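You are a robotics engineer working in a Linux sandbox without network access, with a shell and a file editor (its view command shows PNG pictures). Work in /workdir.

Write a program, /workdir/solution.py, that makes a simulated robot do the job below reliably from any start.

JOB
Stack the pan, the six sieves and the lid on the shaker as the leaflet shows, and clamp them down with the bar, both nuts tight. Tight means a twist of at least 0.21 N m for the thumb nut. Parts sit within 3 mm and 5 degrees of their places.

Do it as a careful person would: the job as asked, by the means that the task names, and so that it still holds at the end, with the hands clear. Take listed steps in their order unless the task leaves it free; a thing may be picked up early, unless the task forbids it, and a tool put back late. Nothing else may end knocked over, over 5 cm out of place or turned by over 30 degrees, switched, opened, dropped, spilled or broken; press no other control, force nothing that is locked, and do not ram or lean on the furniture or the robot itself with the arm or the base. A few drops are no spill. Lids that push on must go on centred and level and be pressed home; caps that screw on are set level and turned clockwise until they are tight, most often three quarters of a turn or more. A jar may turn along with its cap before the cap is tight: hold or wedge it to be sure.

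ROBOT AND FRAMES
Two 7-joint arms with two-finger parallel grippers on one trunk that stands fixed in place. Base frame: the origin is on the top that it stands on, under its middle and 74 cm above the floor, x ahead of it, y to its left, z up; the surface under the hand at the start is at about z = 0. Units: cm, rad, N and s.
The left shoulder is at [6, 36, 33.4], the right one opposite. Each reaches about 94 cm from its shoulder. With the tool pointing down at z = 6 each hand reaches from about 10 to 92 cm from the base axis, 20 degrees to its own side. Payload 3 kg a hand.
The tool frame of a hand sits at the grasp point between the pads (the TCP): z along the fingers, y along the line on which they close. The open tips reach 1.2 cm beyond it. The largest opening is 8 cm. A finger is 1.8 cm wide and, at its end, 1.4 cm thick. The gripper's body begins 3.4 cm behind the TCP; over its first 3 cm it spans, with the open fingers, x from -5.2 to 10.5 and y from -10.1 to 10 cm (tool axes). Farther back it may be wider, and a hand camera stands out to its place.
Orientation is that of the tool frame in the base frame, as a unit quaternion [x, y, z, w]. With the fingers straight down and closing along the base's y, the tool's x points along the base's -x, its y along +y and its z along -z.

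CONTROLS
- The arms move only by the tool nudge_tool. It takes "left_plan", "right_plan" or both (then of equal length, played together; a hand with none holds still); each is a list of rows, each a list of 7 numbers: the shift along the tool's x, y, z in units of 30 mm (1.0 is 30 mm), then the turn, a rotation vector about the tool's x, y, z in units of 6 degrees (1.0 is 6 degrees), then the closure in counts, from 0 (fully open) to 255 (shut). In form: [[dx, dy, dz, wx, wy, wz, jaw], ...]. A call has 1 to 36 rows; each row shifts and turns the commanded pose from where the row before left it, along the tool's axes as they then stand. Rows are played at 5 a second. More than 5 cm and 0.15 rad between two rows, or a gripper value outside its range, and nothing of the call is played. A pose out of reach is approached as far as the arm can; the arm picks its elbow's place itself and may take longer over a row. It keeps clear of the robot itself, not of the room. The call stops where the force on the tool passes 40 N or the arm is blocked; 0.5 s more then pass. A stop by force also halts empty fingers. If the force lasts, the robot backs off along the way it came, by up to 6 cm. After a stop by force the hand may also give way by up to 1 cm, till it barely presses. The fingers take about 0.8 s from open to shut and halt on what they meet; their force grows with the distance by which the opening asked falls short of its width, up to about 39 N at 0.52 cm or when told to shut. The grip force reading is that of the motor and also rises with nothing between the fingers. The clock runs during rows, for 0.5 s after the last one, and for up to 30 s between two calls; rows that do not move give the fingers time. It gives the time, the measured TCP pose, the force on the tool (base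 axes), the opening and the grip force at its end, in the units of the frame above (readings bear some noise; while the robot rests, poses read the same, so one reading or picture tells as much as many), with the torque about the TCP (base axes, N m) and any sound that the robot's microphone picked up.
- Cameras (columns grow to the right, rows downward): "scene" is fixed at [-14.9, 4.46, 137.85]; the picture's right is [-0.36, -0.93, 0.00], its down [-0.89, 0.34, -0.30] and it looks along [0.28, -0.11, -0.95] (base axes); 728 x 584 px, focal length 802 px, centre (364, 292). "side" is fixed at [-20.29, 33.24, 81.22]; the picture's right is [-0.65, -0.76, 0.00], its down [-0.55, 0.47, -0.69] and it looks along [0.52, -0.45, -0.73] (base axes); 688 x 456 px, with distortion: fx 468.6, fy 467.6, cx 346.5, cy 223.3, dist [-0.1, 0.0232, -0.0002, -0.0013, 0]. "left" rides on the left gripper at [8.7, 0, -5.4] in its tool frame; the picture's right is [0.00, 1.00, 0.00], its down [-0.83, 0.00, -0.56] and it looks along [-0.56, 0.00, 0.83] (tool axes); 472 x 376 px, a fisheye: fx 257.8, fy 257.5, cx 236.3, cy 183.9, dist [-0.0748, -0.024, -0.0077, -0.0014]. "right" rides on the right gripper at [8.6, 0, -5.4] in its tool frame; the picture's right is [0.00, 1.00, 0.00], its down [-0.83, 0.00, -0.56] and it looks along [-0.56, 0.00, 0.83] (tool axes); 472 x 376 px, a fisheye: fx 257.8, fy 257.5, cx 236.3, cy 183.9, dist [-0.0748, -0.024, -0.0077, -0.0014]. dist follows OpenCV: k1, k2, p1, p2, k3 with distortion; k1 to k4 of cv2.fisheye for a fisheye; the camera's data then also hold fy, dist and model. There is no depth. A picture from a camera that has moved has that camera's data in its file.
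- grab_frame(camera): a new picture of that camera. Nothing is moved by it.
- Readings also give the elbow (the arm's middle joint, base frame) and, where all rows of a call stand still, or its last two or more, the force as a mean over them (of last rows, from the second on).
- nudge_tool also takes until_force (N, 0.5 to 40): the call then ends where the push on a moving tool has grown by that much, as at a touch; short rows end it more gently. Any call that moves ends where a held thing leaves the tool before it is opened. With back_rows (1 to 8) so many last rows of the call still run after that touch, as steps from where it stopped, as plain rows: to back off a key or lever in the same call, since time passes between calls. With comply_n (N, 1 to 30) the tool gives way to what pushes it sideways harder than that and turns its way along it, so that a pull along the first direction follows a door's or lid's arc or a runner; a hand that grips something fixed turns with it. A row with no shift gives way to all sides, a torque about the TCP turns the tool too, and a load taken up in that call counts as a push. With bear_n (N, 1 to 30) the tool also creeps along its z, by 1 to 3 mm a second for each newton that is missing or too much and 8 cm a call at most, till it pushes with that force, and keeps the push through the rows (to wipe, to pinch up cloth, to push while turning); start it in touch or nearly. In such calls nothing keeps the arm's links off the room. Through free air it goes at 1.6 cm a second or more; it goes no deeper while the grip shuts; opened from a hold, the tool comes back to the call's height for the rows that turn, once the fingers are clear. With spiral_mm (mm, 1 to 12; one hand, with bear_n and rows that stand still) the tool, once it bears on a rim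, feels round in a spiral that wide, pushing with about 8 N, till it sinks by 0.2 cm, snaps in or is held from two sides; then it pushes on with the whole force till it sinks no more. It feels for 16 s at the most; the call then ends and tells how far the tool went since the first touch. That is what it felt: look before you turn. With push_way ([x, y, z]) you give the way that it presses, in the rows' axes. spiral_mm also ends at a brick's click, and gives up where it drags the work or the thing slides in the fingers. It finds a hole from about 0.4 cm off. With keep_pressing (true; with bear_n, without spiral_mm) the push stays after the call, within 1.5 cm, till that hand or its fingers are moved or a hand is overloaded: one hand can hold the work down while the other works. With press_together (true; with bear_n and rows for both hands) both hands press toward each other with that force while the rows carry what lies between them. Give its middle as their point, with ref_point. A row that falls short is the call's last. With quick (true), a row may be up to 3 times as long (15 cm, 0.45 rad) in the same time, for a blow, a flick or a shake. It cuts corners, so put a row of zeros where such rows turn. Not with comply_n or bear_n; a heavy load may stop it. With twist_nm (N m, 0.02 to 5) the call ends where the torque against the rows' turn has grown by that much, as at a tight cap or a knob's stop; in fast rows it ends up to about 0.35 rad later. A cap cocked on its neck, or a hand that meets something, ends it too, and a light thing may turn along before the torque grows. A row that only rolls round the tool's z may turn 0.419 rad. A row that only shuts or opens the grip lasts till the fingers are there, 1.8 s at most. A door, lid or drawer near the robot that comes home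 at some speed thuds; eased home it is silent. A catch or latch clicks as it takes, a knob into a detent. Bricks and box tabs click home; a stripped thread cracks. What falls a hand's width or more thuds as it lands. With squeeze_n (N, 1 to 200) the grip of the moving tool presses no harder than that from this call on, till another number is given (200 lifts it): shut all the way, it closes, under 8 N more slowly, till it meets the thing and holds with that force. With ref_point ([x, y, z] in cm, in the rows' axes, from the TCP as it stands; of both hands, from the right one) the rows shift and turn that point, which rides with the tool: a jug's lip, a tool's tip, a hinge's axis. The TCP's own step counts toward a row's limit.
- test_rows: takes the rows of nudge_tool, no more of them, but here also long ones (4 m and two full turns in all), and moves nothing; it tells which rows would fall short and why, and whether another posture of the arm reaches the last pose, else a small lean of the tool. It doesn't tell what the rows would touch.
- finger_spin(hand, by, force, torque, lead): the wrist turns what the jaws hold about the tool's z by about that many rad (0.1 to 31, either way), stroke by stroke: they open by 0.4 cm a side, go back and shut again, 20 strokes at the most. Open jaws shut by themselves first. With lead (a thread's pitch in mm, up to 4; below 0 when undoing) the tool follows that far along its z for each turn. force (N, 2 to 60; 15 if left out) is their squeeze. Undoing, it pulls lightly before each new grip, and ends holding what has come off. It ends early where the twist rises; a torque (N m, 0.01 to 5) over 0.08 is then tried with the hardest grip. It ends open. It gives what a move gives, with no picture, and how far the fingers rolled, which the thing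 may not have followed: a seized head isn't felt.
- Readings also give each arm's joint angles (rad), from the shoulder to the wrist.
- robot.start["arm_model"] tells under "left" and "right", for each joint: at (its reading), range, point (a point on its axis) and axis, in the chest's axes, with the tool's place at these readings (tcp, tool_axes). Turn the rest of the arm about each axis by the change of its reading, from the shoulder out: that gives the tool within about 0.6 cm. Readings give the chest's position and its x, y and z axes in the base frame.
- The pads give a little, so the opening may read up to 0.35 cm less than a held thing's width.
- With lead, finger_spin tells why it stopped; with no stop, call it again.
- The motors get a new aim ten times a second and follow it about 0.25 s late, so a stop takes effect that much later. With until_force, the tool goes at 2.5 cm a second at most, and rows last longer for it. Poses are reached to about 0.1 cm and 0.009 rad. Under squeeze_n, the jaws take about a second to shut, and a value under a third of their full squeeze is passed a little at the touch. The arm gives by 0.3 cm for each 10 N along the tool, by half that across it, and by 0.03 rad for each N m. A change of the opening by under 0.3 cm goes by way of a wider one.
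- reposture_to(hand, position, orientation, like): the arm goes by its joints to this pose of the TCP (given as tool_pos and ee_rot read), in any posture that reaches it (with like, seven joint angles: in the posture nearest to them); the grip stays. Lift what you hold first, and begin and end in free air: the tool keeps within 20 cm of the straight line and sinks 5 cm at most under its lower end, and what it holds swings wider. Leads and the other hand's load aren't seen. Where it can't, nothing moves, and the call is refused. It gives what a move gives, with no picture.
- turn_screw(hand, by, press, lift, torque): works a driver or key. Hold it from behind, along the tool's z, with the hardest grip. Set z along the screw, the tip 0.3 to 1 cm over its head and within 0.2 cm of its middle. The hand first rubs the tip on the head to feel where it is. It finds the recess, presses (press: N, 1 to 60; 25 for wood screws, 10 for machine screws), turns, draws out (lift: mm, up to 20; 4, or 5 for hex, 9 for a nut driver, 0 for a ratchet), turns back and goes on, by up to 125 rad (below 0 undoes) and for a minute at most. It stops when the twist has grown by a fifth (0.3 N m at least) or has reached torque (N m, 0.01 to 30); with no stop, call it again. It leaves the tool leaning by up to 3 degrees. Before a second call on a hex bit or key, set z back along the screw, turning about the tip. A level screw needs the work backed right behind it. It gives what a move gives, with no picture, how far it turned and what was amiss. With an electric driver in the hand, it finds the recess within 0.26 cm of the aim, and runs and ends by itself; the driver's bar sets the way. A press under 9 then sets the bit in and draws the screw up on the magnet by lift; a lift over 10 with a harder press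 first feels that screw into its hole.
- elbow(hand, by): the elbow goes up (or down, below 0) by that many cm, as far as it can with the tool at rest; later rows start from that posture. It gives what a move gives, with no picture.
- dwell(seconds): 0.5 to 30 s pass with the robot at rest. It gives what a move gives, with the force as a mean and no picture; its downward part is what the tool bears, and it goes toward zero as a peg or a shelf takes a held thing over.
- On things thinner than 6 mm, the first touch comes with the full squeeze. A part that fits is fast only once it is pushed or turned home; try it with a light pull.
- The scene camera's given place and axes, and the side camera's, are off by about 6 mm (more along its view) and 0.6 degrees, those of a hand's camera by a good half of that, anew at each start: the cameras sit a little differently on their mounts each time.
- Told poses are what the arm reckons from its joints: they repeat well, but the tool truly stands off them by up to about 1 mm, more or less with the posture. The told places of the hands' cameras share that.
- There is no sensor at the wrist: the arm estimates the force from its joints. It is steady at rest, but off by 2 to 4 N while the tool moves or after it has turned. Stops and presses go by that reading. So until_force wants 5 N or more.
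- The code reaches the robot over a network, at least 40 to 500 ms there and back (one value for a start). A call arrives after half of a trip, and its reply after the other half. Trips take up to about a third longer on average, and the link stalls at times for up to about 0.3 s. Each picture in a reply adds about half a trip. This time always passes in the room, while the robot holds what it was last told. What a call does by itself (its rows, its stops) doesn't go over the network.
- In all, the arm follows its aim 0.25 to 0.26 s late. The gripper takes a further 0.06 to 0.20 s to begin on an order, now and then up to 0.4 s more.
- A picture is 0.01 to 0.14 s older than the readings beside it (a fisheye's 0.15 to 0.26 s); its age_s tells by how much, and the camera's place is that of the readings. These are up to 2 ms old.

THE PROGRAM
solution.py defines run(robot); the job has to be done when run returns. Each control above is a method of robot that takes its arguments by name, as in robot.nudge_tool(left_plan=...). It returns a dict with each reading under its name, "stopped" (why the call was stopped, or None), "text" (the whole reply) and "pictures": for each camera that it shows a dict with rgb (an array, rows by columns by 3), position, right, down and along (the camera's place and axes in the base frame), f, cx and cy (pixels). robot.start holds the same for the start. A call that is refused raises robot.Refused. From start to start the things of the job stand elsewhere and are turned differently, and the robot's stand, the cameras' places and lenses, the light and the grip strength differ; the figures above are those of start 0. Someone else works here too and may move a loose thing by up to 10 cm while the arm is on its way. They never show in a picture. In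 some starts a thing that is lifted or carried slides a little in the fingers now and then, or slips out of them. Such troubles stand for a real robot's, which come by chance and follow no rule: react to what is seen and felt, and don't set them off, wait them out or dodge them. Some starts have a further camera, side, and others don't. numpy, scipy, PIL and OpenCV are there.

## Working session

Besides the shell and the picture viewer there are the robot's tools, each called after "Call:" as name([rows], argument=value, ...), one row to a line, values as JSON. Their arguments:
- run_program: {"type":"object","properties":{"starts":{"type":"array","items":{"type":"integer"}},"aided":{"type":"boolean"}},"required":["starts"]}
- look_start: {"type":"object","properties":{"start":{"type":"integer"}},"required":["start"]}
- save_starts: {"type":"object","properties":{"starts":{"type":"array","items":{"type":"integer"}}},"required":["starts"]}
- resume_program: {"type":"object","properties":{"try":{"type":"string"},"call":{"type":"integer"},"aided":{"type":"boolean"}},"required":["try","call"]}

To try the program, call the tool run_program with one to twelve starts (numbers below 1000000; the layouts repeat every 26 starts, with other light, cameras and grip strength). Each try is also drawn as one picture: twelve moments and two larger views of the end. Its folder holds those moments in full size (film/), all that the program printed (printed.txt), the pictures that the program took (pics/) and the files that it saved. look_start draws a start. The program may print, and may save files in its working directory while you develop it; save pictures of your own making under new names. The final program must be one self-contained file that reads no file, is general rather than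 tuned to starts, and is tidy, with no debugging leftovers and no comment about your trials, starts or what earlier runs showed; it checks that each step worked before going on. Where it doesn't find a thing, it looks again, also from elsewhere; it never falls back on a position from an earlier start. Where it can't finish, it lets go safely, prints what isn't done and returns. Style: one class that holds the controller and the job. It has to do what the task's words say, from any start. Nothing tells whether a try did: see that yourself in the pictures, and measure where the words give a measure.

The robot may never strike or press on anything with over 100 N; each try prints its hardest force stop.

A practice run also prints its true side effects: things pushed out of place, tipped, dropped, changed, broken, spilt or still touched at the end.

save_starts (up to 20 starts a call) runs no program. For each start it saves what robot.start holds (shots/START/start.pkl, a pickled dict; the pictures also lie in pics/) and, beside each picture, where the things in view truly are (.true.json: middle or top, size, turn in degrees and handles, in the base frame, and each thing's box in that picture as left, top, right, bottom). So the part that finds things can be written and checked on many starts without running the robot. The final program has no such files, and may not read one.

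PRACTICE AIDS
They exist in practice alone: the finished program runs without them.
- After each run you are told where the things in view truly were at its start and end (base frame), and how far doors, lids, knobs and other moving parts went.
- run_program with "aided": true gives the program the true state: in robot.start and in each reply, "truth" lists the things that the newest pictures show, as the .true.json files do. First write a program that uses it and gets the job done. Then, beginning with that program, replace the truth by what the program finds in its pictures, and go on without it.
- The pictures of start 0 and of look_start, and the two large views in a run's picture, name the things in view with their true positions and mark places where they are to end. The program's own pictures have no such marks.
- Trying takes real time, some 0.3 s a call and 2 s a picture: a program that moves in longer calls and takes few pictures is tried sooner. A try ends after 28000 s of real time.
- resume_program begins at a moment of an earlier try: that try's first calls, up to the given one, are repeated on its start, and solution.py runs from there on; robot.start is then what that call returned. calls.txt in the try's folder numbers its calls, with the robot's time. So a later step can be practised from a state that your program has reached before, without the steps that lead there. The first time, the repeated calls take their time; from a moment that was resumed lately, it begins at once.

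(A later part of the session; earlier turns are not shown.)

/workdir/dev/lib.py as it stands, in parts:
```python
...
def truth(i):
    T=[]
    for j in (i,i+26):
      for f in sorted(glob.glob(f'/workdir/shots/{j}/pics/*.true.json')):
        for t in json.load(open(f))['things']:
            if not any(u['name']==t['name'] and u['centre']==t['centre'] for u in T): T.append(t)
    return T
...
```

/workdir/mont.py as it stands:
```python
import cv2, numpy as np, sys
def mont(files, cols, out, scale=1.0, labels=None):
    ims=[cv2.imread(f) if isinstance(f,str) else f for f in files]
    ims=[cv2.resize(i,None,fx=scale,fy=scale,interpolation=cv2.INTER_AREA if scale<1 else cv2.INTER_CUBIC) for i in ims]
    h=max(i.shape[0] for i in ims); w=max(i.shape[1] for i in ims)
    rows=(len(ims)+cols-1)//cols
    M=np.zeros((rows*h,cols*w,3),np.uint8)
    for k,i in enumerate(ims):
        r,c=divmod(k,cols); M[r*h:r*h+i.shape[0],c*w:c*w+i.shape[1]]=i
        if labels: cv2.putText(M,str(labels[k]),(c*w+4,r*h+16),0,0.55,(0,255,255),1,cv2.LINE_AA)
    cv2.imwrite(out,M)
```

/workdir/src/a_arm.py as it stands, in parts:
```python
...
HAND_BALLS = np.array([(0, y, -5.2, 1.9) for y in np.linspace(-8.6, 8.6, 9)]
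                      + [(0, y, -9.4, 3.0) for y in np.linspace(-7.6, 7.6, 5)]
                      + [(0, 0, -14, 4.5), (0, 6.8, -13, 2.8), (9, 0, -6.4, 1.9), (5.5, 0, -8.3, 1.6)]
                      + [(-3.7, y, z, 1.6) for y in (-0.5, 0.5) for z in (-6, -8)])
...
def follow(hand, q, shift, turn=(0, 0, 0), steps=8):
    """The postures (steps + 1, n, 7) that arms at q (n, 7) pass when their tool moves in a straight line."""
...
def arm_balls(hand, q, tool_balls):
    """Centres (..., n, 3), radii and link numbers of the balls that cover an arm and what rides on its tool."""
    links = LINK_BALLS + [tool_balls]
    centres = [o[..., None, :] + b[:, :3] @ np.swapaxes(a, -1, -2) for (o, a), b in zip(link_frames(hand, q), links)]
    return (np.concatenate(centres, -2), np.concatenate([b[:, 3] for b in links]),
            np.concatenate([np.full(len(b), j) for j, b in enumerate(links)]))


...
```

```bash
cd /workdir; cat src/b_see.py
```

```text
# ---------------------------------------------------------------- the things

DISC_RADIUS = 2.95
RING_INNER, RING_OUTER, RING_TOP = 2.78, 3.44, 5.9
PLATE_HALF, PLATE_TOP = (4.7, 7.7), 5.55
BOX_HALF, BOX_TOP = (7.0, 8.5), 4.5
STUD_SPAN, STUD_TOP = 6.35, 24.0
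BAR_HALF = np.array([7.7, 1.6, 0.6])
HOVER = 31.0

# For each shape: its radius and height, its width where it is gripped, the height of the grip and the opening for it.
SHAPES = {
    "pan": dict(radius=2.95, height=2.7, width=5.9, grip=2.9, opening=7.7),
    "sieve": dict(radius=2.95, height=2.5, width=5.85, grip=2.1, opening=7.7),
    "lid": dict(radius=2.95, height=3.2, width=1.8, grip=2.8, opening=4.5),
    "nut": dict(radius=1.5, height=1.8, width=3.0, grip=1.6, opening=4.8),
    "bar": dict(radius=7.9, height=1.2, width=3.2, grip=1.45, opening=4.4),
    "rest": dict(radius=5.2, height=1.4),
}
SIEVES = ("purple", "blue", "green", "yellow", "orange", "red")
SEAT = dict(zip(("pan",) + SIEVES + ("lid", "bar", "nut"), (5.55, 7.75, 9.75, 11.75, 13.75, 15.75, 17.75, 19.75, 21.3, 22.5)))

# Leans (degrees), shifts along the thing and rolls (degrees) of grips: those that can seat it, and those that can lift it.
ANY_LEAN = (0, -7, 7, -15, 15, -22, -30, 30, -37, -45, -55)
GRIPS = {
    "disc": (((0, -45), (0,), (0,)), (ANY_LEAN, (0,), (0,))),
    "nut": (((0,), (0,), (0,)), (ANY_LEAN, (0,), (0,))),
    "bar": (((0, -15, 15), (0, 2, -2), (0,)), ((0, -15, 15, -30, 30, -45), np.linspace(-6.4, 6.4, 9), (0, -9, 9))),
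}
AWKWARD = 7.5


def held_as(shape, lean=0.0, shift=0.0):
    """A load: where a thing is in the tool's frame when the tool grips it leaning and shifted along its x."""
    axes = tool_axes(0.0, lean).T
    height = min(SHAPES[shape]["grip"], SHAPES[shape]["height"] - 0.4) if lean and shape == "pan" else SHAPES[shape]["grip"]
    return dict(shape=shape, at=-axes @ [shift, 0, height], axes=axes, lean=lean, shift=shift)


def tool_for(load, at, axes):
    """The tool's pose that has the load at this pose."""
    tool = axes @ load["axes"].T
    return at - tool @ load["at"], tool


def grip_pose(thing, grip):
    """The tool's pose for gripping a thing; a grip that is rolled sideways stands a little higher."""
    at = thing["at"] + 2.2 * abs(grip["roll"]) * UP
    return tool_for(grip["load"], at, thing["axes"] @ rot_z(grip["spin"]) @ rot_vec([grip["roll"], 0, 0]))


def thing_solids(thing):
    """A thing's place is that of the middle of its underside."""
    shape, at, axes = SHAPES[thing["shape"]], thing["at"], thing["axes"]
    middle = at + axes[:, 2] * shape["height"] / 2
    if thing["shape"] == "bar":
        return [solid(middle, BAR_HALF, 0.0, axes)]
    if thing["shape"] == "rest":
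        blocks = [solid(middle + x * axes[:, 0], (0.6, 2.5, 0.7), 0.0, axes) for x in (4, -4)]
        return blocks + [solid(at, (4, 1, 0.5), 0.0, axes)]
    return [solid(middle - 0.3 * UP, rounding=shape["radius"])]


def load_balls(load):
    """Balls that cover a held thing, whose place is given in the tool's frame."""
    shape = SHAPES[load["shape"]]
    middle = load["at"] + load["axes"][:, 2] * shape["height"] / 2
    if load["shape"] == "bar":
        return np.array([np.r_[middle + x * load["axes"][:, 0], 1.8] for x in np.linspace(-6.3, 6.3, 6)])
    return np.array([np.r_[middle, shape["radius"]]])


def shaker_solids(shaker):
    axes = rot_z(shaker[2])
    rods = [solid(np.r_[shaker[:2], 14] + s * STUD_SPAN * axes[:, 1], (0, 0, STUD_TOP - 14.4), 0.5) for s in (1, -1)]
    return rods + [solid(np.r_[shaker[:2], 0], (*BOX_HALF, BOX_TOP), 0.0, axes),
                   solid(np.r_[shaker[:2], 0], (*PLATE_HALF, PLATE_TOP), 0.0, axes),
                   solid(np.r_[shaker[:2], 0], (1.0, 10.0, 0.8), 0.0, axes)]


def room_solids(shaker):
    """The walls behind and to the left of the bench, and the robot's camera pole."""
    return [solid((shaker[0] + 139, 0, 0), (100, 300, 300)), solid((0, shaker[1] + 158, 0), (300, 100, 300)),
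            solid((0, 0, 1), rounding=5.8), solid((0, 0, 5), rounding=4.0), solid((-2, 0, 9.3), (8.7, 2.4, 0.5), 0.5),
            solid((-9.5, 0, 60), (0, 0, 50), 2.5, rot_y(-0.149))]


def leaflet_solid(foot, yaw):
    """The leaflet, which leans back from the middle of its foot."""
    axes = rot_z(yaw) @ rot_y(0.63)
    return solid(np.r_[foot, 0] + axes @ [10, 0, 16.4], (10, 21, 16.4), 0.3, axes)


# ---------------------------------------------------------------- the cameras

CELL = 0.25
MAP_X, MAP_Y = np.arange(-8, 72, CELL), np.arange(-70, 100, CELL)
MAP = np.stack(np.meshgrid(MAP_X, MAP_Y, indexing="ij"), -1)


def as_view(picture):
    """A picture as the camera data and log colours that the functions below work on."""
    light = np.log(picture["rgb"].astype(np.float32) + 8)
    height, width = light.shape[:2]
    view = dict(origin=np.array(picture["position"], float), light=light, model=picture.get("model"),
                axes=np.stack([picture["right"], picture["down"], picture["along"]], 1), dist=picture.get("dist"),
                focal=np.array([picture["f"], picture.get("fy", picture["f"])]),
                centre=np.array([picture["cx"], picture["cy"]]), usable=np.zeros((height, width), np.float32))
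    view["usable"][2:-2, 2:-2] = 1
    if view["model"] == "fisheye":
        v, u = np.mgrid[:height, :width]
        view["usable"] *= (np.hypot(u - width / 2, v - height / 2) < 0.48 * width) & (v < 0.9 * height)
    return view


def remounted(view, mount):
    """The view with its camera shifted and turned on its mount (six numbers, in the camera's axes)."""
    return dict(view, origin=view["origin"] + view["axes"] @ mount[:3], axes=view["axes"] @ rot_vec(mount[3:]))


def project(view, points):
    """Pixels of points (..., 3); those behind the camera or far aside fall outside the picture."""
    local = (points - view["origin"]) @ view["axes"]
    k, aside = view["dist"], np.hypot(local[..., 0], local[..., 1]) + 1e-9
    angle = np.arctan2(aside, local[..., 2])
    if view["model"] == "fisheye":
        a2 = angle * angle
        flat = local[..., :2] * (angle * (1 + a2 * (k[0] + a2 * (k[1] + a2 * (k[2] + a2 * k[3])))) / aside)[..., None]
    else:
        flat = local[..., :2] / np.maximum(local[..., 2:], 1e-3)
        if k is not None:
            r2 = np.minimum((flat ** 2).sum(-1, keepdims=True), 4)
            flat = (flat * (1 + r2 * (k[0] + r2 * (k[1] + r2 * k[4])) + 2 * (flat @ [k[3], k[2]])[..., None])
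                    + r2 * [k[3], k[2]])
    return np.where(angle[..., None] < 1.2, view["centre"] + view["focal"] * flat, -100)


def sample(image, pixels, method=cv2.INTER_LINEAR):
    grid = pixels.astype(np.float32).reshape(len(pixels), -1, 2)
    return cv2.remap(image, grid, None, method).reshape(pixels.shape[:-1] + image.shape[2:])


def at_height(xy, z):
    return np.concatenate([xy, np.broadcast_to(z, np.shape(xy)[:-1])[..., None]], -1)


def kernel_grid(reach):
    steps = np.arange(-round(reach / CELL), round(reach / CELL) + 1) * CELL
    return np.meshgrid(steps, steps, indexing="ij")


def mean_over(image, shape):
    """For each cell of a map, the mean of the map over a shape centred there."""
    return cv2.filter2D(image, -1, (shape / shape.sum()).astype(np.float32), borderType=cv2.BORDER_CONSTANT)


def find_ring(view):
    """How well the best dark ring on a colourless plate shows, and its middle."""
    pixels = project(view, at_height(MAP, RING_TOP))
    light, usable = sample(view["light"], pixels), sample(view["usable"], pixels)
    grey = light.mean(2)
    x, y = kernel_grid(5)
    radius, sector = np.hypot(x, y), np.floor((np.arctan2(y, x) / np.pi + 1) * 4) % 8
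    contrast = []
    for k in range(8):
        inside, ring, outside = (mean_over(grey, (sector == k) & (radius > low) & (radius < high))
                                 for low, high in ((1.4, 2.4), (2.8, 3.4), (3.8, 4.6)))
        contrast.append(np.minimum(inside, outside) - ring)
    score = np.sort(contrast, 0)[1:4].mean(0) * (mean_over(usable, radius < 5) > 0.99)
    best = np.unravel_index(score.argmax(), score.shape)
    return float(score[best]), MAP[best].copy()
```

```bash
cd /workdir; cat src/m_ctl.py src/n_plan.py src/p_job.py
```

```text
class SieveStacker:
    """Drives the two arms and does the job."""

    def __init__(self, robot):
        self.robot = robot
        self.state = robot.start
        self.aim = {hand: self.pose(hand) for hand in HANDS}
        self.opening = {hand: 8.0 for hand in HANDS}
        self.held = {hand: None for hand in HANDS}
        self.things = []
        self.fixtures = []
        self.shaker = None
        self.placed = []
        self.seats = {}
        self.working = None
        self.trail = {hand: [] for hand in HANDS}

    # ------------------------------------------------------------ readings

    def joints(self, hand):
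        return np.array(self.state[hand + "_joint angles"], float)

    def pose(self, hand):
        return (np.array(self.state[hand + "_tool_pos"], float),
                Rotation.from_quat(self.state[hand + "_ee_rot"]).as_matrix())

    def width(self, hand):
        return self.state[hand + "_width"]

    # ------------------------------------------------------------ free room

    def obstacles(self, ignore=None):
        """What the arms keep off, as solids; ignore is a thing, or "stack"."""
        solids = self.fixtures + [s for thing in self.things if thing is not ignore for s in thing_solids(thing)]
        if self.placed and ignore != "stack":
            top = max(SEAT[name] for name in self.placed) + 3
            solids.append(solid(np.r_[self.shaker[:2], 0], (1.5, 1.5, top - 1.3), 1.3))
        return solids

    def tool_balls(self, hand):
        """The hand, its fingers and what they hold."""
        load = self.held[hand]
        return np.r_[hand_balls(SHAPES[load["shape"]]["width"]), load_balls(load)] if load else hand_balls(self.opening[hand])

    def clearance(self, hand, q, solids, tool_balls, other_q=PARKED):
        """The room to spare in each of the postures q (..., 7); below zero the arm comes too near something."""
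        centres, radii, link = arm_balls(hand, q, tool_balls)
        fingers = np.arange(len(link)) >= len(link) - len(tool_balls) + len(HAND_BALLS)
        room = np.minimum(distance(centres, solids), np.where(fingers, np.inf, centres[..., 2]))
        room -= radii + np.where(fingers, FINGER_GAP, np.take(LINK_GAP, link))
        others, other_radii, other_link = arm_balls(OTHER[hand], other_q, HAND_BALLS)
        feet = np.concatenate([FOOT_BALLS + np.r_[SHOULDER[h][:2], 0, 0] for h in HANDS])
        far, near = link >= 5, link < 2
        return np.minimum.reduce([
            room[..., link > 0].min(-1),
            ball_gaps(centres, radii, others, other_radii + np.where(other_link < 2, SELF_GAP, 4)),
            ball_gaps(centres[..., far, :], radii[far], centres[..., near, :], radii[near] + SELF_GAP),
            ball_gaps(centres[..., link >= 3, :], radii[link >= 3], feet[:, :3], feet[:, 3] + SELF_GAP)])

    def approaches(self, goals, solids, tool_balls, rises=(0.0,)):
        """Ways to come in a straight line to one of the goals, roughly the best first.

        A goal is a dict with hand, point, axes and cost. A way adds the shift (back) to where that line begins,
        and the posture (top) there. A rise of None stands for a short line along the fingers.
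        """
        choices = []
        balls = np.array([goal["point"] + tool_balls[:, :3] @ goal["axes"].T for goal in goals]).reshape(-1, len(tool_balls), 3)
        for goal, room in zip(goals, (distance(balls, solids) - tool_balls[:, 3]).min(1)):
            if room > FINGER_GAP:
                q = postures(goal["hand"], goal["point"], goal["axes"])
                q = q[np.argsort(strain(q))[:60:3]]
                choices += [(cost, goal, row) for cost, row in zip(strain(q) + goal["cost"] + 2 / (0.3 + room), q)]
        choices.sort(key=lambda choice: choice[0])
        for first in range(0, min(len(choices), 1800), 60):
            ways = []
            for hand in HANDS:
                batch = [choice for choice in choices[first:first + 60] if choice[1]["hand"] == hand]
                q = np.reshape([choice[2] for choice in batch], (-1, 7))
                left = np.flatnonzero(self.clearance(hand, q, solids, tool_balls) > 0)
                for lower, rise in enumerate(rises):
                    if not len(left):
                        break
                    back = np.array([-8 * batch[k][1]["axes"][:, 2] if rise is None else rise * UP for k in left])
                    path = follow(hand, q[left], back, steps=int(np.linalg.norm(back[0]) / 2.5) + 1)
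                    room = self.clearance(hand, path, solids, tool_balls).min(0)
                    good = (room > 0) & within_limits(path).all(0) & within_limits(path[-1], at_rest=True)
                    for k in np.flatnonzero(good):
                        cost, goal, _ = batch[left[k]]
                        cost += (strain(path[:, k]).max() / 2 + 0.3 * lower + 0.3 / (0.5 + room[k])
                                 + 0.05 * abs(path[-1, k] - self.joints(hand)).sum())
                        ways.append(dict(goal, back=back[k], top=path[-1, k], cost=cost))
                    left = left[~good]
            yield from sorted(ways, key=lambda way: way["cost"])

    def route(self, hand, goal):
        """Postures that lead the arm to the goal along free straight lines in its joints, or None."""
        start, solids, tool_balls = self.joints(hand), self.obstacles(), self.tool_balls(hand)
        ends = np.array([start, goal])

        def room(q):
            return self.clearance(hand, q, solids, tool_balls, self.joints(OTHER[hand]))

        spare = min(ROUTE_GAP, room(ends).min() - 0.2)
        vias = [[swing, lean, 0, bend, 0, np.pi - lean - bend + tip, ends[:, 6].mean()]
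                for swing in np.linspace(-1.5, 1.5, 7) for lean, bend, tip in ((-0.2, 1.9, 0), (0.3, 1.3, 0), (-0.8, 2.1, 0.3))]
        vias = np.r_[follow(hand, ends, 12 * UP, steps=3)[-1], self.trail[hand][-6:] + vias]
        nodes = np.r_[ends, vias[within_limits(vias, at_rest=True) & (room(vias) > spare)]]
        lengths = np.linalg.norm((nodes[:, None] - nodes) * [1, 1, 1, 1, 0.5, 0.5, 0.1], axis=2) + 0.5
        free = set()
        for _ in range(60):
            reach, before = dijkstra(lengths, indices=1, return_predecessors=True)
            if np.isinf(reach[0]):
                return None
            chain = [0]
            while chain[-1] != 1:
                chain.append(before[chain[-1]])
            for a, b in zip(chain, chain[1:]):
                if (a, b) not in free:
                    path = np.linspace(nodes[a], nodes[b], int(abs(nodes[a] - nodes[b]).max() / 0.06) + 2)
                    upright = not self.held[hand] or (tool_pose(hand, path)[1][:, 2, 2] < 0).all()
                    if not upright or room(path).min() < spare:
                        lengths[a, b] = lengths[b, a] = 0
                        break
                    free.add((a, b))
            else:
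                return nodes[chain[1:]]
        return None

    # ------------------------------------------------------------ moves

    def nudge(self, hand, rows, **options):
        jaw = 255 if self.opening[hand] == 0 else round(255 * (1 - self.opening[hand] / 8))
        plan = [[float(v) for v in row] + [jaw] for row in rows]
        self.state = self.robot.nudge_tool(**{hand + "_plan": plan}, **options)

    def slide(self, hand, point, axes=None, step=3.5, **options):
        """Moves the tool in a straight line; tells whether it got there."""
        start, start_axes = self.aim[hand]
        axes = start_axes if axes is None else axes
        shift, turn = point - start, turn_between(start_axes, axes)
        count = int(min(35, max(np.linalg.norm(shift) / step, np.linalg.norm(turn) / 0.12))) + 1
        passed = rot_vec(np.outer(np.arange(count) / count, turn)) @ start_axes
        self.nudge(hand, np.c_[shift @ passed / 3, turn @ passed / np.radians(6)] / count, **options)
        now, now_axes = self.pose(hand)
        there = (not self.state["stopped"] and np.linalg.norm(now - point) < 0.6
                 and np.linalg.norm(turn_between(now_axes, axes)) < 0.05)
        self.aim[hand] = (np.array(point, float), axes) if there else (now, now_axes)
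        return there

    def set_opening(self, hand, opening, **options):
        self.opening[hand] = opening
        self.nudge(hand, np.zeros((1, 6)), **options)

    def swing(self, hand, q, halvings=2):
        """Moves the arm by its joints to a posture close by, in shorter steps where the robot refuses."""
        point, axes = tool_pose(hand, q)
        try:
            self.state = self.robot.reposture_to(hand=hand, position=point.tolist(), like=q.tolist(),
                                                 orientation=Rotation.from_matrix(axes).as_quat().tolist())
        except self.robot.Refused:
            return halvings > 0 and all(self.swing(hand, stop, halvings - 1) for stop in ((self.joints(hand) + q) / 2, q))
        there = not self.state["stopped"] and np.linalg.norm(self.pose(hand)[0] - point) < 0.6
        self.aim[hand] = (point, axes) if there else self.pose(hand)
        return there and abs(self.joints(hand) - q).max() < 0.45

    def travel(self, hand, goal):
        """Takes the arm through free air to a posture; tells whether it got there."""
        stops = self.route(hand, goal)
        for stop in () if stops is None else stops:
            start = self.joints(hand)
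            self.trail[hand].append(start)
            count = int((abs(stop - start) / [1.1, 1.1, 1.1, 1.1, 1.4, 1.4, 3.0]).max()) + 1
            if not all(self.swing(hand, q) for q in np.linspace(start, stop, count + 1)[1:]):
                return False
        return stops is not None

    def park(self, hand):
        return abs(self.joints(hand) - PARKED).max() < 0.2 or self.travel(hand, PARKED)

    def reach(self, ways):
        """Takes an arm to the top of the first of the ways that it can get to, and returns that way."""
        for way in islice(ways, 12):
            if self.park(OTHER[way["hand"]]) and self.travel(way["hand"], way["top"]):
                return way
        return None

    # ------------------------------------------------------------ choosing grips

    def seat_ways(self, hand, name, load, offset=0.0):
        """Ways to bring a load down on its seat on the shaker; offset is along the line of the rods."""
        shaker = self.shaker
        at = np.r_[shaker[:2], SEAT[name]] + offset * rot_z(shaker[2])[:, 1]
        goals = []
        for yaw in np.radians((90, -90) if name == "bar" else (54, 126, -54, -126, 0, 180)):
            point, axes = tool_for(load, at, rot_z(shaker[2] + yaw))
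            goals.append(dict(hand=hand, point=point, axes=axes, cost=0.0, yaw=yaw))
        balls = hand_balls(SHAPES[load["shape"]]["width"] + 1.2)
        return self.approaches(goals, self.obstacles("stack"), balls, (HOVER - goals[0]["point"][2],))

    def seat_cost(self, hand, name, load, offset):
        """How well this hand could seat a part gripped so; None where it can't."""
        key = (hand, name, load["lean"], load["shift"], offset)
        if key not in self.seats:
            way = next(self.seat_ways(hand, name, load, offset), None)
            self.seats[key] = way and way["cost"]
        return self.seats[key]

    def grip_ways(self, thing, name, offset, direct):
        """Ways to grip a thing: so that it can go directly on to its seat, or else anyhow."""
        shape = thing["shape"]
        leans, shifts, rolls = GRIPS[shape if shape in GRIPS else "disc"][not direct]
        spins = (0, 180) if shape == "bar" else range(0, 360, 15 if direct else 10)
        goals = []
        for hand, lean, shift in product(HANDS, np.radians(leans), shifts):
            load = held_as(shape, lean, shift)
            onward = self.seat_cost(hand, name, load, offset) if direct else 0.0
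            for spin, roll in product(np.radians(spins), np.radians(rolls)) if onward is not None else ():
                cost = onward + 2.5 * abs(lean) + 0.3 * abs(shift) + 8 * abs(roll) + 0.5 * (hand != self.working)
                goal = dict(hand=hand, cost=cost, load=load, spin=spin, roll=roll, direct=direct)
                goal["point"], goal["axes"] = grip_pose(thing, goal)
                goals.append(goal)
        return self.approaches(goals, self.obstacles(thing), hand_balls(SHAPES[shape]["opening"]), (28, 16, 8, None))

    def pick_ways(self, thing, name, offset):
        """An awkward direct grip gives way to shifting the thing to a better spot first."""
        direct = self.grip_ways(thing, name, offset, True)
        first = list(islice(direct, 4))
        easy = [way for way in first if way["cost"] < AWKWARD or thing.get("shifted")]
        yield from easy
        yield from islice(self.grip_ways(thing, name, offset, False), 4)
        yield from first[len(easy):]

    def spot_ways(self, hand, name, offset):
        """Ways to set the load down on a free spot from which it can be taken on to its seat."""
        load, solids = self.held[hand], self.obstacles()
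        spots = at_height(np.mgrid[22:50:4, -40:64:4].reshape(2, -1).T, 0.0)
        free = np.minimum(distance(spots + 2 * UP, solids), 12)
        reach = np.array([np.linalg.norm(spots[:, :2] - SHOULDER[h][:2], axis=1) for h in HANDS])
        awkward = (np.maximum(38 - reach, 0) + np.maximum(reach - 70, 0)).sum(0)
        for k in np.argsort(awkward / 2 - free)[:25]:
            if free[k] < SHAPES[load["shape"]]["radius"] + 2:
                continue
            goals = []
            for yaw in np.radians(np.arange(0, 360, 30)):
                point, axes = tool_for(load, spots[k], rot_z(yaw))
                goals.append(dict(hand=hand, point=point, axes=axes, cost=0.0, at=spots[k], yaw=yaw))
            for way in islice(self.approaches(goals, solids, hand_balls(SHAPES[load["shape"]]["opening"]), (28, 16)), 1):
                there = dict(shape=load["shape"], at=spots[k], axes=rot_z(way["yaw"]))
                if next(self.grip_ways(there, name, offset, True), None):
                    yield way

    # ------------------------------------------------------------ picking up

    def holds(self, hand):
        """Whether the load is still between the fingers."""
        load = self.held[hand]
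        if load and abs(self.width(hand) - SHAPES[load["shape"]]["width"] + 0.1) > 0.45:
            self.held[hand] = None
        return self.held[hand] is not None

    def take(self, thing, name, way):
        """From the top of a way: looks at the thing, grips it and lifts it; tells whether the hand then holds it."""
        hand, shape = way["hand"], SHAPES[thing["shape"]]
        top, planned = self.aim[hand], thing["at"]
        near = way["back"] * min(1, 7 / np.linalg.norm(way["back"]))
        self.opening[hand] = shape["opening"]
        if np.linalg.norm(way["back"]) > 10:
            self.look(hand)
            if not self.knows(thing) or np.linalg.norm(thing["at"] - planned) > 2.5:
                return False
        point, axes = grip_pose(thing, way)
        if self.slide(hand, point + near, axes) and self.examine(hand, thing) and thing["name"] == name:
            point, axes = grip_pose(thing, way)
            self.slide(hand, point + 0.5 * near, axes)
            if self.slide(hand, point, step=0.5, until_force=10):
                self.set_opening(hand, 0, squeeze_n=SQUEEZE)
                self.held[hand] = dict(way["load"])
                self.things = [other for other in self.things if other is not thing]
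                self.check_load(hand)
            self.slide(hand, point + near, step=2)
        self.slide(hand, *top)
        return self.holds(hand)

    def set_aside(self, hand, name, offset):
        load = self.held[hand]
        way = self.reach(self.spot_ways(hand, name, offset))
        point, axes = tool_for(load, way["at"], rot_z(way["yaw"]))
        self.slide(hand, point + 2 * UP, axes)
        self.check_load(hand)
        self.slide(hand, point - 0.6 * UP, step=0.15, until_force=8)
        self.held[hand] = None
        self.set_opening(hand, SHAPES[load["shape"]]["opening"])
        self.slide(hand, point + way["back"])
        self.things.append(dict(shape=load["shape"], name=name, at=way["at"], axes=rot_z(way["yaw"]), shifted=True))

    def fetch(self, name, offset):
        for _ in range(6):
            thing = self.find(name)
            way = self.reach(self.pick_ways(thing, name, offset))
            if way and self.take(thing, name, way):
                if way["direct"]:
                    return way["hand"]
                self.set_aside(way["hand"], name, offset)
```

```bash
cd /workdir; cat dev/lib.py dev/aid.py dev/e.py; cat runs/013_start4/printed.txt | cut -c1-260 | head -120
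```

```text
import sys,pickle,time,json,glob
sys.path[:0]=['/workdir']
exec(''.join(open(f).read() for f in sorted(glob.glob('/workdir/src/[a-y]_*.py'))))
from mont import mont
np.set_printoptions(precision=2,suppress=True,linewidth=170)
def start(i): return pickle.load(open(f'/workdir/shots/{i}/start.pkl','rb'))
def truth(i):
    T=[]
    for j in (i,i+26):
      for f in sorted(glob.glob(f'/workdir/shots/{j}/pics/*.true.json')):
        for t in json.load(open(f))['things']:
            if not any(u['name']==t['name'] and u['centre']==t['centre'] for u in T): T.append(t)
    return T
SHK={0:(31,-8.5),1:(31,1.5),2:(31,-8.5),3:(31,-3.5),4:(31,-3.5),5:(31,-3.5),6:(31,-3.5),7:(31,6.5),8:(31,6.5),9:(31,-3.5),10:(31,6.5),11:(31,-3.5),12:(26,6.5),13:(31,16.5),14:(31,6.5),15:(31,46.5),16:(31,6.5),17:(31,-3.5),18:(31,16.5),19:(31,6.5),20:(31,6.5),21:(31,26.5),22:(26,31.5),23:(31,-3.5),24:(31,-8.5),25:(26,1.5)}

import pickle, time
np.set_printoptions(precision=2, suppress=True, linewidth=170)
def true_things(T):
    out=[]; fix=[]
    for t in T:
        n=t['name']; c=np.array(t['centre'],float)
        shape={'catch pan':'pan','sieve lid':'lid','thumb nut':'nut','clamp bar':'bar','bar rest':'rest'}.get(n,'sieve' if n.endswith(' sieve') else None)
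        if shape:
            ax=rot_z(np.radians(t['yaw'])) if shape in('bar','rest') else np.eye(3)
            z=c[2]-SHAPES[shape]['height']/2
            out.append(dict(shape=shape,name=n.split()[0] if shape=='sieve' else shape,at=np.r_[c[:2],z if z>.2 else 0],axes=ax))
        elif n=='leaflet':
            y=np.radians(t['yaw']+90); fix.append(leaflet_solid(c[:2]-10.3*np.array([np.cos(y),np.sin(y)]),y))
        elif 'tin' in n: fix.append(solid((*c[:2],0),(0,0,6),3.9))
    return out,fix

SQUEEZE=30
LOG=[]
class Spy:
    def __init__(s,r): s.r=r; s.start=r.start; s.Refused=r.Refused; s.clock=0
    def __getattr__(s,n):
        def f(**k):
            try: o=getattr(s.r,n)(**k)
            except s.Refused as e:
                print('REFUSED',n,e,{a:np.round(b,2) if isinstance(b,list) else b for a,b in k.items() if 'plan' not in a}); s.bad=s.__dict__.get('bad',0)+1
                if s.bad>30: raise SystemExit
                raise
            if n!='grab_frame':
                h=k.get('hand') or ('left' if 'left_plan' in k else 'right')
                t=[l for l in o['text'].split('\n') if not l.startswith(('left_','right_','chest','clock'))]
                x=f" dq{abs(np.array(o[h+'_joint angles'])-k['like']).max():.2f}" if 'like' in k else ''
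                print(n[:5],h[0],o[h+'_tool_pos'],'w',o[h+'_width'],'F',o[h+'_force'],f"dt{o['clock']-s.clock:.1f}"+x,o['stopped'] or '',t or ''); s.clock=o['clock']
            return o
        return f
class Dev(SieveStacker):
    tag=''
    def snap(s,c,tag):
        r=s.robot.grab_frame(camera=c); LOG.append(dict(cam=c,tag=tag,pic=r['pictures'][c],state={k:v for k,v in s.state.items() if k!='pictures'},truth=r.get('truth'),aim=dict(s.aim),held=dict(s.held))); return r
    def look(s,h): s.snap(h,'top')
    def knows(s,t): return True
    def examine(s,h,t): s.snap(h,'near '+t['name']); return True
    def check_load(s,h): s.snap(h,'load')
    def find(s,n): return [t for t in s.things if t['name']==n][0]
    def calib(s,h):
        for yaw in (0,90,180,270):
            goals=[dict(hand=h,point=np.r_[s.shaker[:2],32]-rot_z(np.radians(yaw+d))[:,0]*a,axes=tool_axes(np.radians(yaw+d)),cost=abs(d)/30+abs(a-8)/8) for d in(0,-30,30) for a in(0,8,16)]
            if s.reach(s.approaches(goals,s.obstacles(),s.tool_balls(h))): s.snap(h,'calib')
        s.opening[h]=7
        for lean in(0,-45):
            way=s.reach(s.seat_ways(h,'pan',held_as('pan',np.radians(lean))))
            if way:
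                for z in (12,4.5): s.slide(h,way['point']+z*UP); s.snap(h,'calib low')
                s.slide(h,way['point']+way['back'])
    def put(s,h,name,off):
        load=s.held[h]; way=s.reach(s.seat_ways(h,name,load,off)); p=way['point']; s.working=h
        print('PUT',name,p,np.degrees(way['yaw']),way['top']); s.snap(h,'carry '+name)
        s.slide(h,p+{'bar':3.5,'nut':3.0}.get(name,1.5)*UP); s.snap(h,'above '+name)
        s.slide(h,p-1.2*UP,step=.15,until_force=8); print('TOUCH',name,(s.pose(h)[0]-p).round(2)); 
        if name=='nut':
            s.snap(h,'on nut'); s.snap('side','side')
            for k in range(3):
                s.state=s.robot.finger_spin(hand=h,by=20,force=15,torque=.3,lead=1.25); s.snap(h,'spun')
                if 'twist' in s.state['text']: break
            s.aim[h]=s.pose(h); p=s.aim[h][0]; way['back']=(31-p[2])*UP
        s.held[h]=None; s.set_opening(h,SHAPES[load['shape']]['width']+1.2); s.slide(h,p+4*UP); r=s.snap(h,'placed '+name); s.slide(h,p+way['back'])
        print('TRUE',[(t['name'],t['centre'],t['tilt']) for t in r['truth'] if name in t['name']]); s.placed.append(name)
def run(robot):
    J=Dev(Spy(robot)); J.shaker=np.array([30.98,-3.5,0]); T=list(robot.start['truth'])
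    J.fixtures=shaker_solids(J.shaker)+room_solids(J.shaker)+[leaflet_solid((51.6,-3.5),0.)]
    try:
        for h in HANDS: J.park(h)
        T+=[t for t in J.snap('scene','scene')['truth'] if not any(u['centre']==t['centre'] for u in T)]
        J.things,fix=true_things(T); J.fixtures+=fix
        for h in HANDS: J.calib(h)
        for name,off in [(n,0.) for n in ('pan',)+SIEVES+('lid','bar')]+[('nut',6.35),('nut',-6.35)]:
            J.put(J.fetch(name,off),name,off)
    finally: pickle.dump(LOG,open('log.pkl','wb'))
repos l [26.87, 36.02, 62.04] w 8.0 F [-0.7, 0.1, -1.4] dt2.3 dq0.00  
repos r [26.88, -36.03, 62.08] w 8.0 F [3.3, -1.9, -0.8] dt2.4 dq0.02  
repos l [53.84, 22.15, 45.3] w 8.0 F [-1.3, 0.0, -0.2] dt3.2 dq0.01  
repos l [22.95, -3.55, 31.96] w 8.0 F [0.2, -0.6, 0.0] dt2.6 dq0.02  
repos l [28.28, -7.54, 32.59] w 8.0 F [-0.7, -1.9, -0.1] dt4.8 dq0.05  
repos l [35.02, -10.46, 32.02] w 8.0 F [-1.1, -1.0, -1.1] dt4.0 dq0.28  
repos l [39.01, -3.47, 32.0] w 8.0 F [-0.5, -2.6, 0.9] dt3.2 dq0.03  
repos l [30.96, 4.46, 32.0] w 8.0 F [1.3, -1.6, 0.9] dt4.0 dq0.02  
repos l [30.99, -3.51, 30.94] w 8.0 F [-0.8, -0.7, 0.2] dt2.9 dq0.04  
nudge l [31.0, -3.48, 20.38] w 7.01 F [-0.5, -1.4, 1.2] dt1.8  ["left joints allow a turn about the tool's z of: [3.665, -1.92]"]
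nudge l [31.03, -3.52, 12.99] w 7.01 F [-0.7, -1.4, 0.4] dt2.2  ["left joints allow a turn about the tool's z of: [3.84, -1.92]"]
nudge l [30.94, -3.48, 31.05] w 7.01 F [-0.1, -1.4, -2.3] dt2.9  ["left joints allow a turn about the tool's z of: [3.665, -2.094]"]
repos l [31.06, -3.44, 30.99] w 7.01 F [1.0, -2.8, -0.8] dt2.1 dq0.12  
nudge l [30.99, -3.49, 19.86] w 7.01 F [2.1, -3.0, -0.4] dt1.7  ["left joints allow a turn about the tool's z of: [5.236, -1.571]"]
nudge l [31.02, -3.53, 12.31] w 7.01 F [2.1, -3.4, 0.3] dt2.3  ["left joints allow a turn about the tool's z of: [5.061, -1.571]"]
nudge l [31.02, -3.46, 31.06] w 7.01 F [1.7, -2.6, -0.2] dt2.9  ["left joints allow a turn about the tool's z of: [4.189, -1.396]"]
repos l [26.82, 36.0, 62.06] w 7.01 F [-0.5, -0.5, -0.8] dt2.8 dq0.00  
repos r [22.97, -3.51, 31.95] w 8.0 F [1.5, -4.0, 1.4] dt2.5 dq0.03  
repos r [31.02, -11.46, 32.03] w 8.0 F [-1.1, -2.3, 1.0] dt4.4 dq0.00  
repos r [39.04, -3.52, 32.0] w 8.0 F [-2.0, -2.3, 0.2] dt4.0 dq0.01  
repos r [34.95, 3.47, 31.95] w 8.0 F [-1.2, -1.9, 0.5] dt3.1 dq0.04  
repos r [31.0, -3.5, 31.0] w 8.0 F [-0.3, 0.6, 0.7] dt4.7 dq0.03  
nudge r [31.02, -3.52, 20.44] w 7.01 F [-0.6, -0.5, -0.5] dt1.7  ["right joints allow a turn about the tool's z of: [3.491, -2.443]"]
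nudge r [30.98, -3.47, 12.97] w 7.01 F [-1.6, -1.6, 1.6] dt2.3  ["right joints allow a turn about the tool's z of: [3.316, -2.269]"]
nudge r [31.0, -3.5, 31.04] w 7.01 F [-2.3, -1.1, -0.8] dt2.9  ["right joints allow a turn about the tool's z of: [4.014, -3.142]"]
repos r [31.02, -3.53, 31.01] w 7.01 F [-0.5, -3.4, 0.7] dt3.6 dq0.11  
nudge r [31.01, -3.48, 19.84] w 7.01 F [0.1, -2.7, 1.9] dt1.7  ["right joints allow a turn about the tool's z of: [1.571, -4.189]"]
nudge r [30.98, -3.49, 12.35] w 7.01 F [-0.4, -2.9, 0.9] dt2.3  ["right joints allow a turn about the tool's z of: [1.745, -5.061]"]
nudge r [30.98, -3.56, 31.03] w 7.01 F [1.3, -2.7, -0.9] dt2.9  ["right joints allow a turn about the tool's z of: [1.396, -4.189]"]
repos r [40.49, -22.84, 30.9] w 7.01 F [1.6, -2.1, 1.7] dt2.5 dq0.00  
nudge r [40.47, -22.75, 9.87] w 7.71 F [3.0, -2.3, -0.5] dt2.8  ["right joints allow a turn about the tool's z of: [1.047, -4.538]"]
nudge r [40.53, -22.77, 6.4] w 7.71 F [3.0, -3.3, 1.8] dt2.3  ["right joints allow a turn about the tool's z of: [2.094, -5.411]"]
nudge r [40.5, -22.8, 2.82] w 7.71 F [-0.4, 0.7, 1.8] dt2.6  ["right joints allow a turn about the tool's z of: [2.094, -5.411]"]
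nudge r [40.51, -22.81, 2.84] w 5.82 F [-0.3, 0.6, 1.5] dt1.8  ["right joints allow a turn about the tool's z of: [2.094, -5.411]"]
nudge r [40.43, -22.81, 9.83] w 5.82 F [-1.9, 0.3, -3.8] dt2.4  ["right joints allow a turn about the tool's z of: [1.047, -4.538]"]
nudge r [40.5, -22.84, 30.88] w 5.82 F [-1.2, 0.8, -2.3] dt2.2  ["right joints allow a turn about the tool's z of: [1.92, -5.411]"]
repos r [30.95, -3.45, 30.97] w 5.82 F [-2.0, 1.7, -1.1] dt2.5 dq0.00  
PUT pan [30.98 -3.5   8.45] 54.0 [ 0.76 -0.4   0.15  2.54  0.07  1.   -0.08]
nudge r [30.93, -3.47, 9.9] w 5.82 F [-3.4, 2.6, -1.7] dt3.0  ["right joints allow a turn about the tool's z of: [2.094, -4.363]"]
nudge r [30.95, -3.52, 8.32] w 5.82 F [0.2, 0.1, 0.0] dt4.4 stopped in row 13 (right hand): the force on the tool changed by as much as was asked; the commanded pose now lies on the row's line, as far along as the tool got ["right joints allow a turn about the
TOUCH pan [-0.03 -0.02 -0.13]
nudge r [30.94, -3.52, 8.32] w 7.1 F [0.3, 0.1, -0.3] dt1.4  ["right joints allow a turn about the tool's z of: [2.967, -4.363]"]
nudge r [30.97, -3.56, 12.51] w 7.1 F [0.3, -0.3, -0.8] dt1.3  ["right joints allow a turn about the tool's z of: [2.094, -3.491]"]
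nudge r [30.97, -3.51, 30.98] w 7.1 F [0.2, 0.2, -0.3] dt2.9  ["right joints allow a turn about the tool's z of: [2.793, -4.363]"]
TRUE [('catch pan', [31.0, -3.5, 6.9], 0)]
repos r [17.9, 8.76, 30.11] w 7.1 F [1.3, -2.8, -1.2] dt3.5 dq0.04  
nudge r [17.92, 8.66, 9.08] w 7.71 F [0.1, -2.0, -0.3] dt2.9  ["right joints allow a turn about the tool's z of: [0.698, -5.76]"]
nudge r [17.91, 8.67, 5.57] w 7.71 F [0.9, -1.7, 0.5] dt2.1  ["right joints allow a turn about the tool's z of: [1.396, -5.76]"]
nudge r [17.95, 8.67, 2.11] w 7.71 F [-0.4, 1.5, -0.1] dt2.4  ["right joints allow a turn about the tool's z of: [1.396, -5.76]"]
nudge r [17.94, 8.64, 2.07] w 5.79 F [-0.3, 2.0, -0.3] dt2.1  ["right joints allow a turn about the tool's z of: [1.396, -5.76]"]
nudge r [17.92, 8.68, 9.08] w 5.79 F [0.5, 0.9, -1.3] dt2.7  ["right joints allow a turn about the tool's z of: [0.698, -5.76]"]
nudge r [17.88, 8.71, 30.15] w 5.79 F [0.5, 0.6, -0.7] dt2.1  ["right joints allow a turn about the tool's z of: [0.873, -5.061]"]
repos r [31.01, -3.49, 31.05] w 5.79 F [-1.2, 0.2, -1.5] dt3.1 dq0.01  
PUT purple [30.98 -3.5   9.85] 54.0 [ 0.69 -0.4   0.22  2.54  0.1   1.   -0.11]
nudge r [30.98, -3.48, 11.4] w 5.79 F [-0.6, -0.3, -0.1] dt2.9  ["right joints allow a turn about the tool's z of: [2.094, -3.665]"]
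nudge r [31.04, -3.49, 9.76] w 5.79 F [0.8, 0.8, 1.6] dt4.4 stopped in row 14 (right hand): the force on the tool changed by as much as was asked; the commanded pose now lies on the row's line, as far along as the tool got ["right joints allow a turn about the
TOUCH purple [ 0.06  0.01 -0.09]
nudge r [30.96, -3.49, 9.78] w 7.1 F [0.9, 0.4, 1.0] dt1.9  ["right joints allow a turn about the tool's z of: [2.094, -4.363]"]
nudge r [30.9, -3.51, 13.89] w 7.1 F [1.3, 0.3, -2.5] dt1.4  ["right joints allow a turn about the tool's z of: [2.094, -3.491]"]
nudge r [30.99, -3.46, 30.99] w 7.1 F [0.0, 0.9, -1.0] dt2.5  ["right joints allow a turn about the tool's z of: [2.793, -4.363]"]
TRUE [('purple sieve', [30.9, -3.6, 9.0], 0)]
repos r [26.86, -36.05, 62.0] w 7.1 F [2.1, 0.0, 0.9] dt2.9 dq0.01  
repos l [45.62, 5.27, 30.06] w 7.01 F [-1.1, 0.5, 0.6] dt2.7 dq0.03  
nudge l [45.63, 5.28, 9.03] w 7.71 F [-0.4, -0.3, 1.0] dt3.0  ["left joints allow a turn about the tool's z of: [4.712, -2.443]"]
nudge l [45.83, 5.31, 6.95] w 7.71 F [0.1, -1.1, 0.3] dt2.3 stopped in row 2 (left hand): the arm was blocked; the commanded pose is now the measured one ["left joints allow a turn about the tool's z of: [4.712, -2.443]", 'the left forearm leant on something, 
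nudge l [45.94, 5.32, 6.94] w 7.71 F [0.5, 0.0, -0.6] dt1.5 stopped in row 2 (left hand): the arm was blocked; the commanded pose is now the measured one ["left joints allow a turn about the tool's z of: [4.712, -2.443]", 'the left forearm leant on something, 
nudge l [45.56, 5.3, 9.07] w 7.71 F [-0.6, -0.7, -1.3] dt1.4  ["left joints allow a turn about the tool's z of: [4.712, -2.443]", 'the left forearm leant on something, up to 5 N', 'stops so far: 2']
nudge l [45.61, 5.28, 30.14] w 7.71 F [-0.4, 1.2, -1.5] dt2.2  ["left joints allow a turn about the tool's z of: [4.014, -1.571]", 'stops so far: 2']
repos l [45.62, 5.26, 30.09] w 7.71 F [-0.3, 0.3, -1.3] dt1.4 dq0.04  ['stops so far: 2']
nudge l [45.6, 5.31, 9.03] w 7.71 F [-0.7, 1.1, -0.5] dt2.9  ["left joints allow a turn about the tool's z of: [4.712, -2.443]", 'stops so far: 2']
nudge l [45.75, 5.35, 7.09] w 7.71 F [0.3, 0.9, 0.3] dt2.3 stopped in row 2 (left hand): the arm was blocked; the commanded pose is now the measured one ["left joints allow a turn about the tool's z of: [4.712, -2.443]", 'the left forearm leant on something, u
nudge l [45.82, 5.29, 7.11] w 7.71 F [-0.1, 0.0, -0.9] dt1.3 stopped in row 2 (left hand): the arm was blocked (forearm on something outside); the commanded pose is now the measured one ["left joints allow a turn about the tool's z of: [4.712, -2.443]", 'the l
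nudge l [45.68, 5.23, 9.12] w 7.71 F [0.3, -1.3, -1.3] dt1.4  ["left joints allow a turn about the tool's z of: [4.712, -2.443]", 'the left forearm leant on something, up to 4 N', 'stops so far: 4']
nudge l [45.56, 5.35, 30.12] w 7.71 F [0.3, -0.4, -1.1] dt2.1  ["left joints allow a turn about the tool's z of: [4.014, -1.571]", 'stops so far: 4']
repos l [45.59, 5.34, 30.07] w 7.71 F [-0.3, 0.1, 0.0] dt1.4 dq0.02  ['stops so far: 4']
nudge l [45.6, 5.32, 9.04] w 7.71 F [-0.9, -0.2, 0.1] dt2.8  ["left joints allow a turn about the tool's z of: [4.712, -2.443]", 'stops so far: 4']
nudge l [46.45, 5.21, 6.98] w 7.71 F [2.0, -0.5, -0.3] dt2.2 stopped in row 2 (left hand): the arm was blocked (forearm on something outside); the commanded pose is now the measured one ["left joints allow a turn about the tool's z of: [4.712, -2.443]", 'the l
nudge l [46.53, 5.18, 6.99] w 7.71 F [-1.2, -0.5, 1.0] dt1.3 stopped in row 2 (left hand): the arm was blocked; the commanded pose is now the measured one ["left joints allow a turn about the tool's z of: [4.712, -2.443]", 'the left forearm leant on something,
nudge l [45.57, 5.28, 9.13] w 7.71 F [0.2, 0.8, -1.2] dt1.4  ["left joints allow a turn about the tool's z of: [4.712, -2.443]", 'the left forearm leant on something, up to 5 N', 'hardest press of base, trunk or arm so far: 48 N', 'stops so far: 6']
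nudge l [45.55, 5.31, 30.16] w 7.71 F [0.2, 0.3, 0.7] dt2.2  ["left joints allow a turn about the tool's z of: [4.014, -1.571]", 'hardest press of base, trunk or arm so far: 48 N', 'stops so far: 6']
repos l [45.56, 5.33, 30.17] w 7.71 F [0.6, 0.7, 0.6] dt1.3 dq0.04  ['hardest press of base, trunk or arm so far: 48 N', 'stops so far: 6']
nudge l [45.59, 5.32, 9.07] w 7.71 F [-0.7, 0.4, 1.5] dt3.0  ["left joints allow a turn about the tool's z of: [4.712, -2.443]", 'hardest press of base, trunk or arm so far: 48 N', 'stops so far: 6']
nudge l [45.82, 5.35, 7.09] w 7.71 F [-0.1, -0.4, 0.3] dt2.3 stopped in row 2 (left hand): the arm was blocked (forearm on something outside); the commanded pose is now the measured one ["left joints allow a turn about the tool's z of: [4.712, -2.443]", 'the l
nudge l [45.87, 5.3, 7.08] w 7.71 F [0.7, -0.7, 0.9] dt1.3 stopped in row 2 (left hand): the arm was blocked (forearm on something outside); the commanded pose is now the measured one ["left joints allow a turn about the tool's z of: [4.712, -2.443]", 'the lef
nudge l [45.6, 5.33, 9.12] w 7.71 F [-1.2, 1.3, 0.6] dt1.4  ["left joints allow a turn about the tool's z of: [4.712, -2.443]", 'hardest press of base, trunk or arm so far: 48 N', 'stops so far: 8']
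nudge l [45.49, 5.32, 30.2] w 7.71 F [-0.7, -0.7, -0.1] dt2.2  ["left joints allow a turn about the tool's z of: [4.014, -1.571]", 'hardest press of base, trunk or arm so far: 48 N', 'stops so far: 8']
repos l [45.62, 5.34, 30.09] w 7.71 F [-0.1, 1.2, 0.4] dt1.2 dq0.02  ['hardest press of base, trunk or arm so far: 48 N', 'stops so far: 8']
nudge l [45.61, 5.35, 9.1] w 7.71 F [0.5, 0.7, -1.2] dt3.1  ["left joints allow a turn about the tool's z of: [4.712, -2.443]", 'hardest press of base, trunk or arm so far: 48 N', 'stops so far: 8']
nudge l [45.67, 5.36, 7.04] w 7.71 F [0.2, 0.7, 0.5] dt2.2 stopped in row 2 (left hand): the arm was blocked; the commanded pose is now the measured one ["left joints allow a turn about the tool's z of: [4.712, -2.443]", 'the left forearm leant on something, u
nudge l [45.7, 5.32, 7.03] w 7.71 F [-0.9, -1.0, 0.5] dt1.2 stopped in row 2 (left hand): the arm was blocked; the commanded pose is now the measured one ["left joints allow a turn about the tool's z of: [4.712, -2.443]", 'the left forearm leant on something, 
nudge l [45.65, 5.31, 9.14] w 7.71 F [0.5, -0.3, -1.7] dt1.4  ["left joints allow a turn about the tool's z of: [4.712, -2.443]", 'hardest press of base, trunk or arm so far: 48 N', 'stops so far: 10']
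nudge l [45.53, 5.37, 30.15] w 7.71 F [0.8, -1.4, -1.2] dt2.2  ["left joints allow a turn about the tool's z of: [4.014, -1.571]", 'hardest press of base, trunk or arm so far: 48 N', 'stops so far: 10']
repos l [45.66, 5.26, 30.13] w 7.71 F [-0.3, -0.5, -0.3] dt1.3 dq0.05  ['hardest press of base, trunk or arm so far: 48 N', 'stops so far: 10']
nudge l [45.63, 5.27, 9.12] w 7.71 F [-1.3, 0.4, -0.3] dt2.9  ["left joints allow a turn about the tool's z of: [4.712, -2.443]", 'hardest press of base, trunk or arm so far: 48 N', 'stops so far: 10']
nudge l [45.94, 5.27, 7.08] w 7.71 F [-0.8, 0.2, -0.4] dt2.2 stopped in row 2 (left hand): the arm was blocked; the commanded pose is now the measured one ["left joints allow a turn about the tool's z of: [4.712, -2.443]", 'the left forearm leant on something,
nudge l [46.2, 5.22, 7.07] w 7.71 F [-0.5, -0.5, 0.7] dt1.5 stopped in row 3 (left hand): the arm was blocked; the commanded pose is now the measured one ["left joints allow a turn about the tool's z of: [4.712, -2.443]", 'the left forearm leant on something, 
nudge l [45.58, 5.34, 9.06] w 7.71 F [1.3, -1.1, -1.6] dt1.3  ["left joints allow a turn about the tool's z of: [4.712, -2.443]", 'the left forearm leant on something, up to 5 N', 'hardest press of base, trunk or arm so far: 48 N', 'stops so far: 12']
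nudge l [45.59, 5.34, 30.09] w 7.71 F [0.6, 0.4, -0.7] dt2.2  ["left joints allow a turn about the tool's z of: [4.014, -1.571]", 'hardest press of base, trunk or arm so far: 48 N', 'stops so far: 12']
Traceback (most recent call last):
  File "solution.py", line 734, in run
    J.put(J.fetch(name,off),name,off)
    ~~~~~^^^^^^^^^^^^^^^^^^^^^^^^^^^^
  File "solution.py", line 713, in put
    load=s.held[h]; way=s.reach(s.seat_ways(h,name,load,off)); p=way['point']; s.working=h
         ~~~~~~^^^
KeyError: None
```

```bash
cd /workdir; ls runs/013_start4 runs/013_start4/film; cat > dev/w1.py <<'E'
exec(open('/workdir/dev/lib.py').read())
L=pickle.load(open('/workdir/runs/013_start4/log.pkl','rb'))
for l in L:
    if l['tag'].startswith('near blue'):
        q=np.array(l['state']['left_joint angles']); print(q,l['state']['left_tool_pos'],l['state']['left_elbow']); 
        q2=follow('left',q[None],[0,0,-2],steps=2)[-1,0]
        c,r,k=arm_balls('left',q2,HAND_BALLS)
        for cc,rr,kk in zip(c,r,k):
            if 3<=kk<=5: print(kk,cc,rr)
        break
for t in truth(4): print(t['name'],t['centre'],t['size'],t['yaw'])
E
python dev/w1.py
```

```text
runs/013_start4:
calls.txt
film
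film.png
log.pkl
pics
printed.txt
solution.py

runs/013_start4/film:
00_0s.png
01_19s.png
02_32s.png
03_51s.png
04_74s.png
05_84s.png
06_103s.png
07_120s.png
08_145s.png
09_173s.png
10_193s.png
11_224s.png
[ 0.53  0.31  0.12  2.39 -0.08  0.45  0.46] [45.63, 5.28, 9.03] [20.59, 26.3, 60.91]
3 [18.56 21.09 60.17] 6.0
3 [21.84 25.5  59.96] 5.6
3 [23.91 19.5  57.95] 5.8
3 [30.91 18.47 53.93] 5.6
4 [32.18 17.33 49.87] 5.6
4 [34.   17.04 46.18] 5.4
4 [37.81 19.   42.49] 4.0
4 [40.92 19.58 37.87] 3.6
4 [42.69 18.66 33.27] 4.2
4 [44.43 17.1  27.74] 5.4
5 [39.12 11.11 27.75] 5.2
5 [41.77 14.11 27.74] 5.2
5 [42.42  8.2  27.73] 5.2
5 [45.73  5.27 31.7 ] 4.6
5 [45.71  5.28 27.7 ] 4.6
5 [45.68  5.29 23.7 ] 4.5
catch pan [40.5, -22.8, 1.4] [5.9, 5.9, 2.7] -67.0
purple sieve [17.9, 8.7, 1.3] [5.9, 5.9, 2.5] 122.0
blue sieve [45.6, 5.3, 1.3] [5.9, 5.9, 2.5] 78.0
green sieve [18.1, -25.4, 1.3] [5.9, 5.9, 2.5] 36.0
yellow sieve [29.5, 22.2, 1.3] [5.9, 5.9, 2.5] 144.0
orange sieve [7.2, 13.5, 1.3] [5.9, 5.9, 2.5] -2.0
red sieve [29.5, -20.6, 1.3] [5.9, 5.9, 2.5] 49.0
sieve lid [40.0, -40.1, 1.6] [5.9, 5.9, 3.2] -123.0
clamp bar [49.7, 29.1, 0.6] [15.4, 3.2, 1.2] -7.0
thumb nut [22.8, -32.7, 0.9] [3.0, 3.0, 1.8] 2.0
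thumb nut [52.6, -29.9, 0.9] [3.0, 3.0, 1.8] 125.0
iron powder tin [65.0, -48.5, 4.5] [7.4, 7.4, 9.0] -96.0
leaflet [61.9, -3.5, 13.3] [42.0, 19.3, 26.5] -90.0
bar rest [43.0, 20.0, 0.7] [9.2, 5.0, 1.4] -90.0
```

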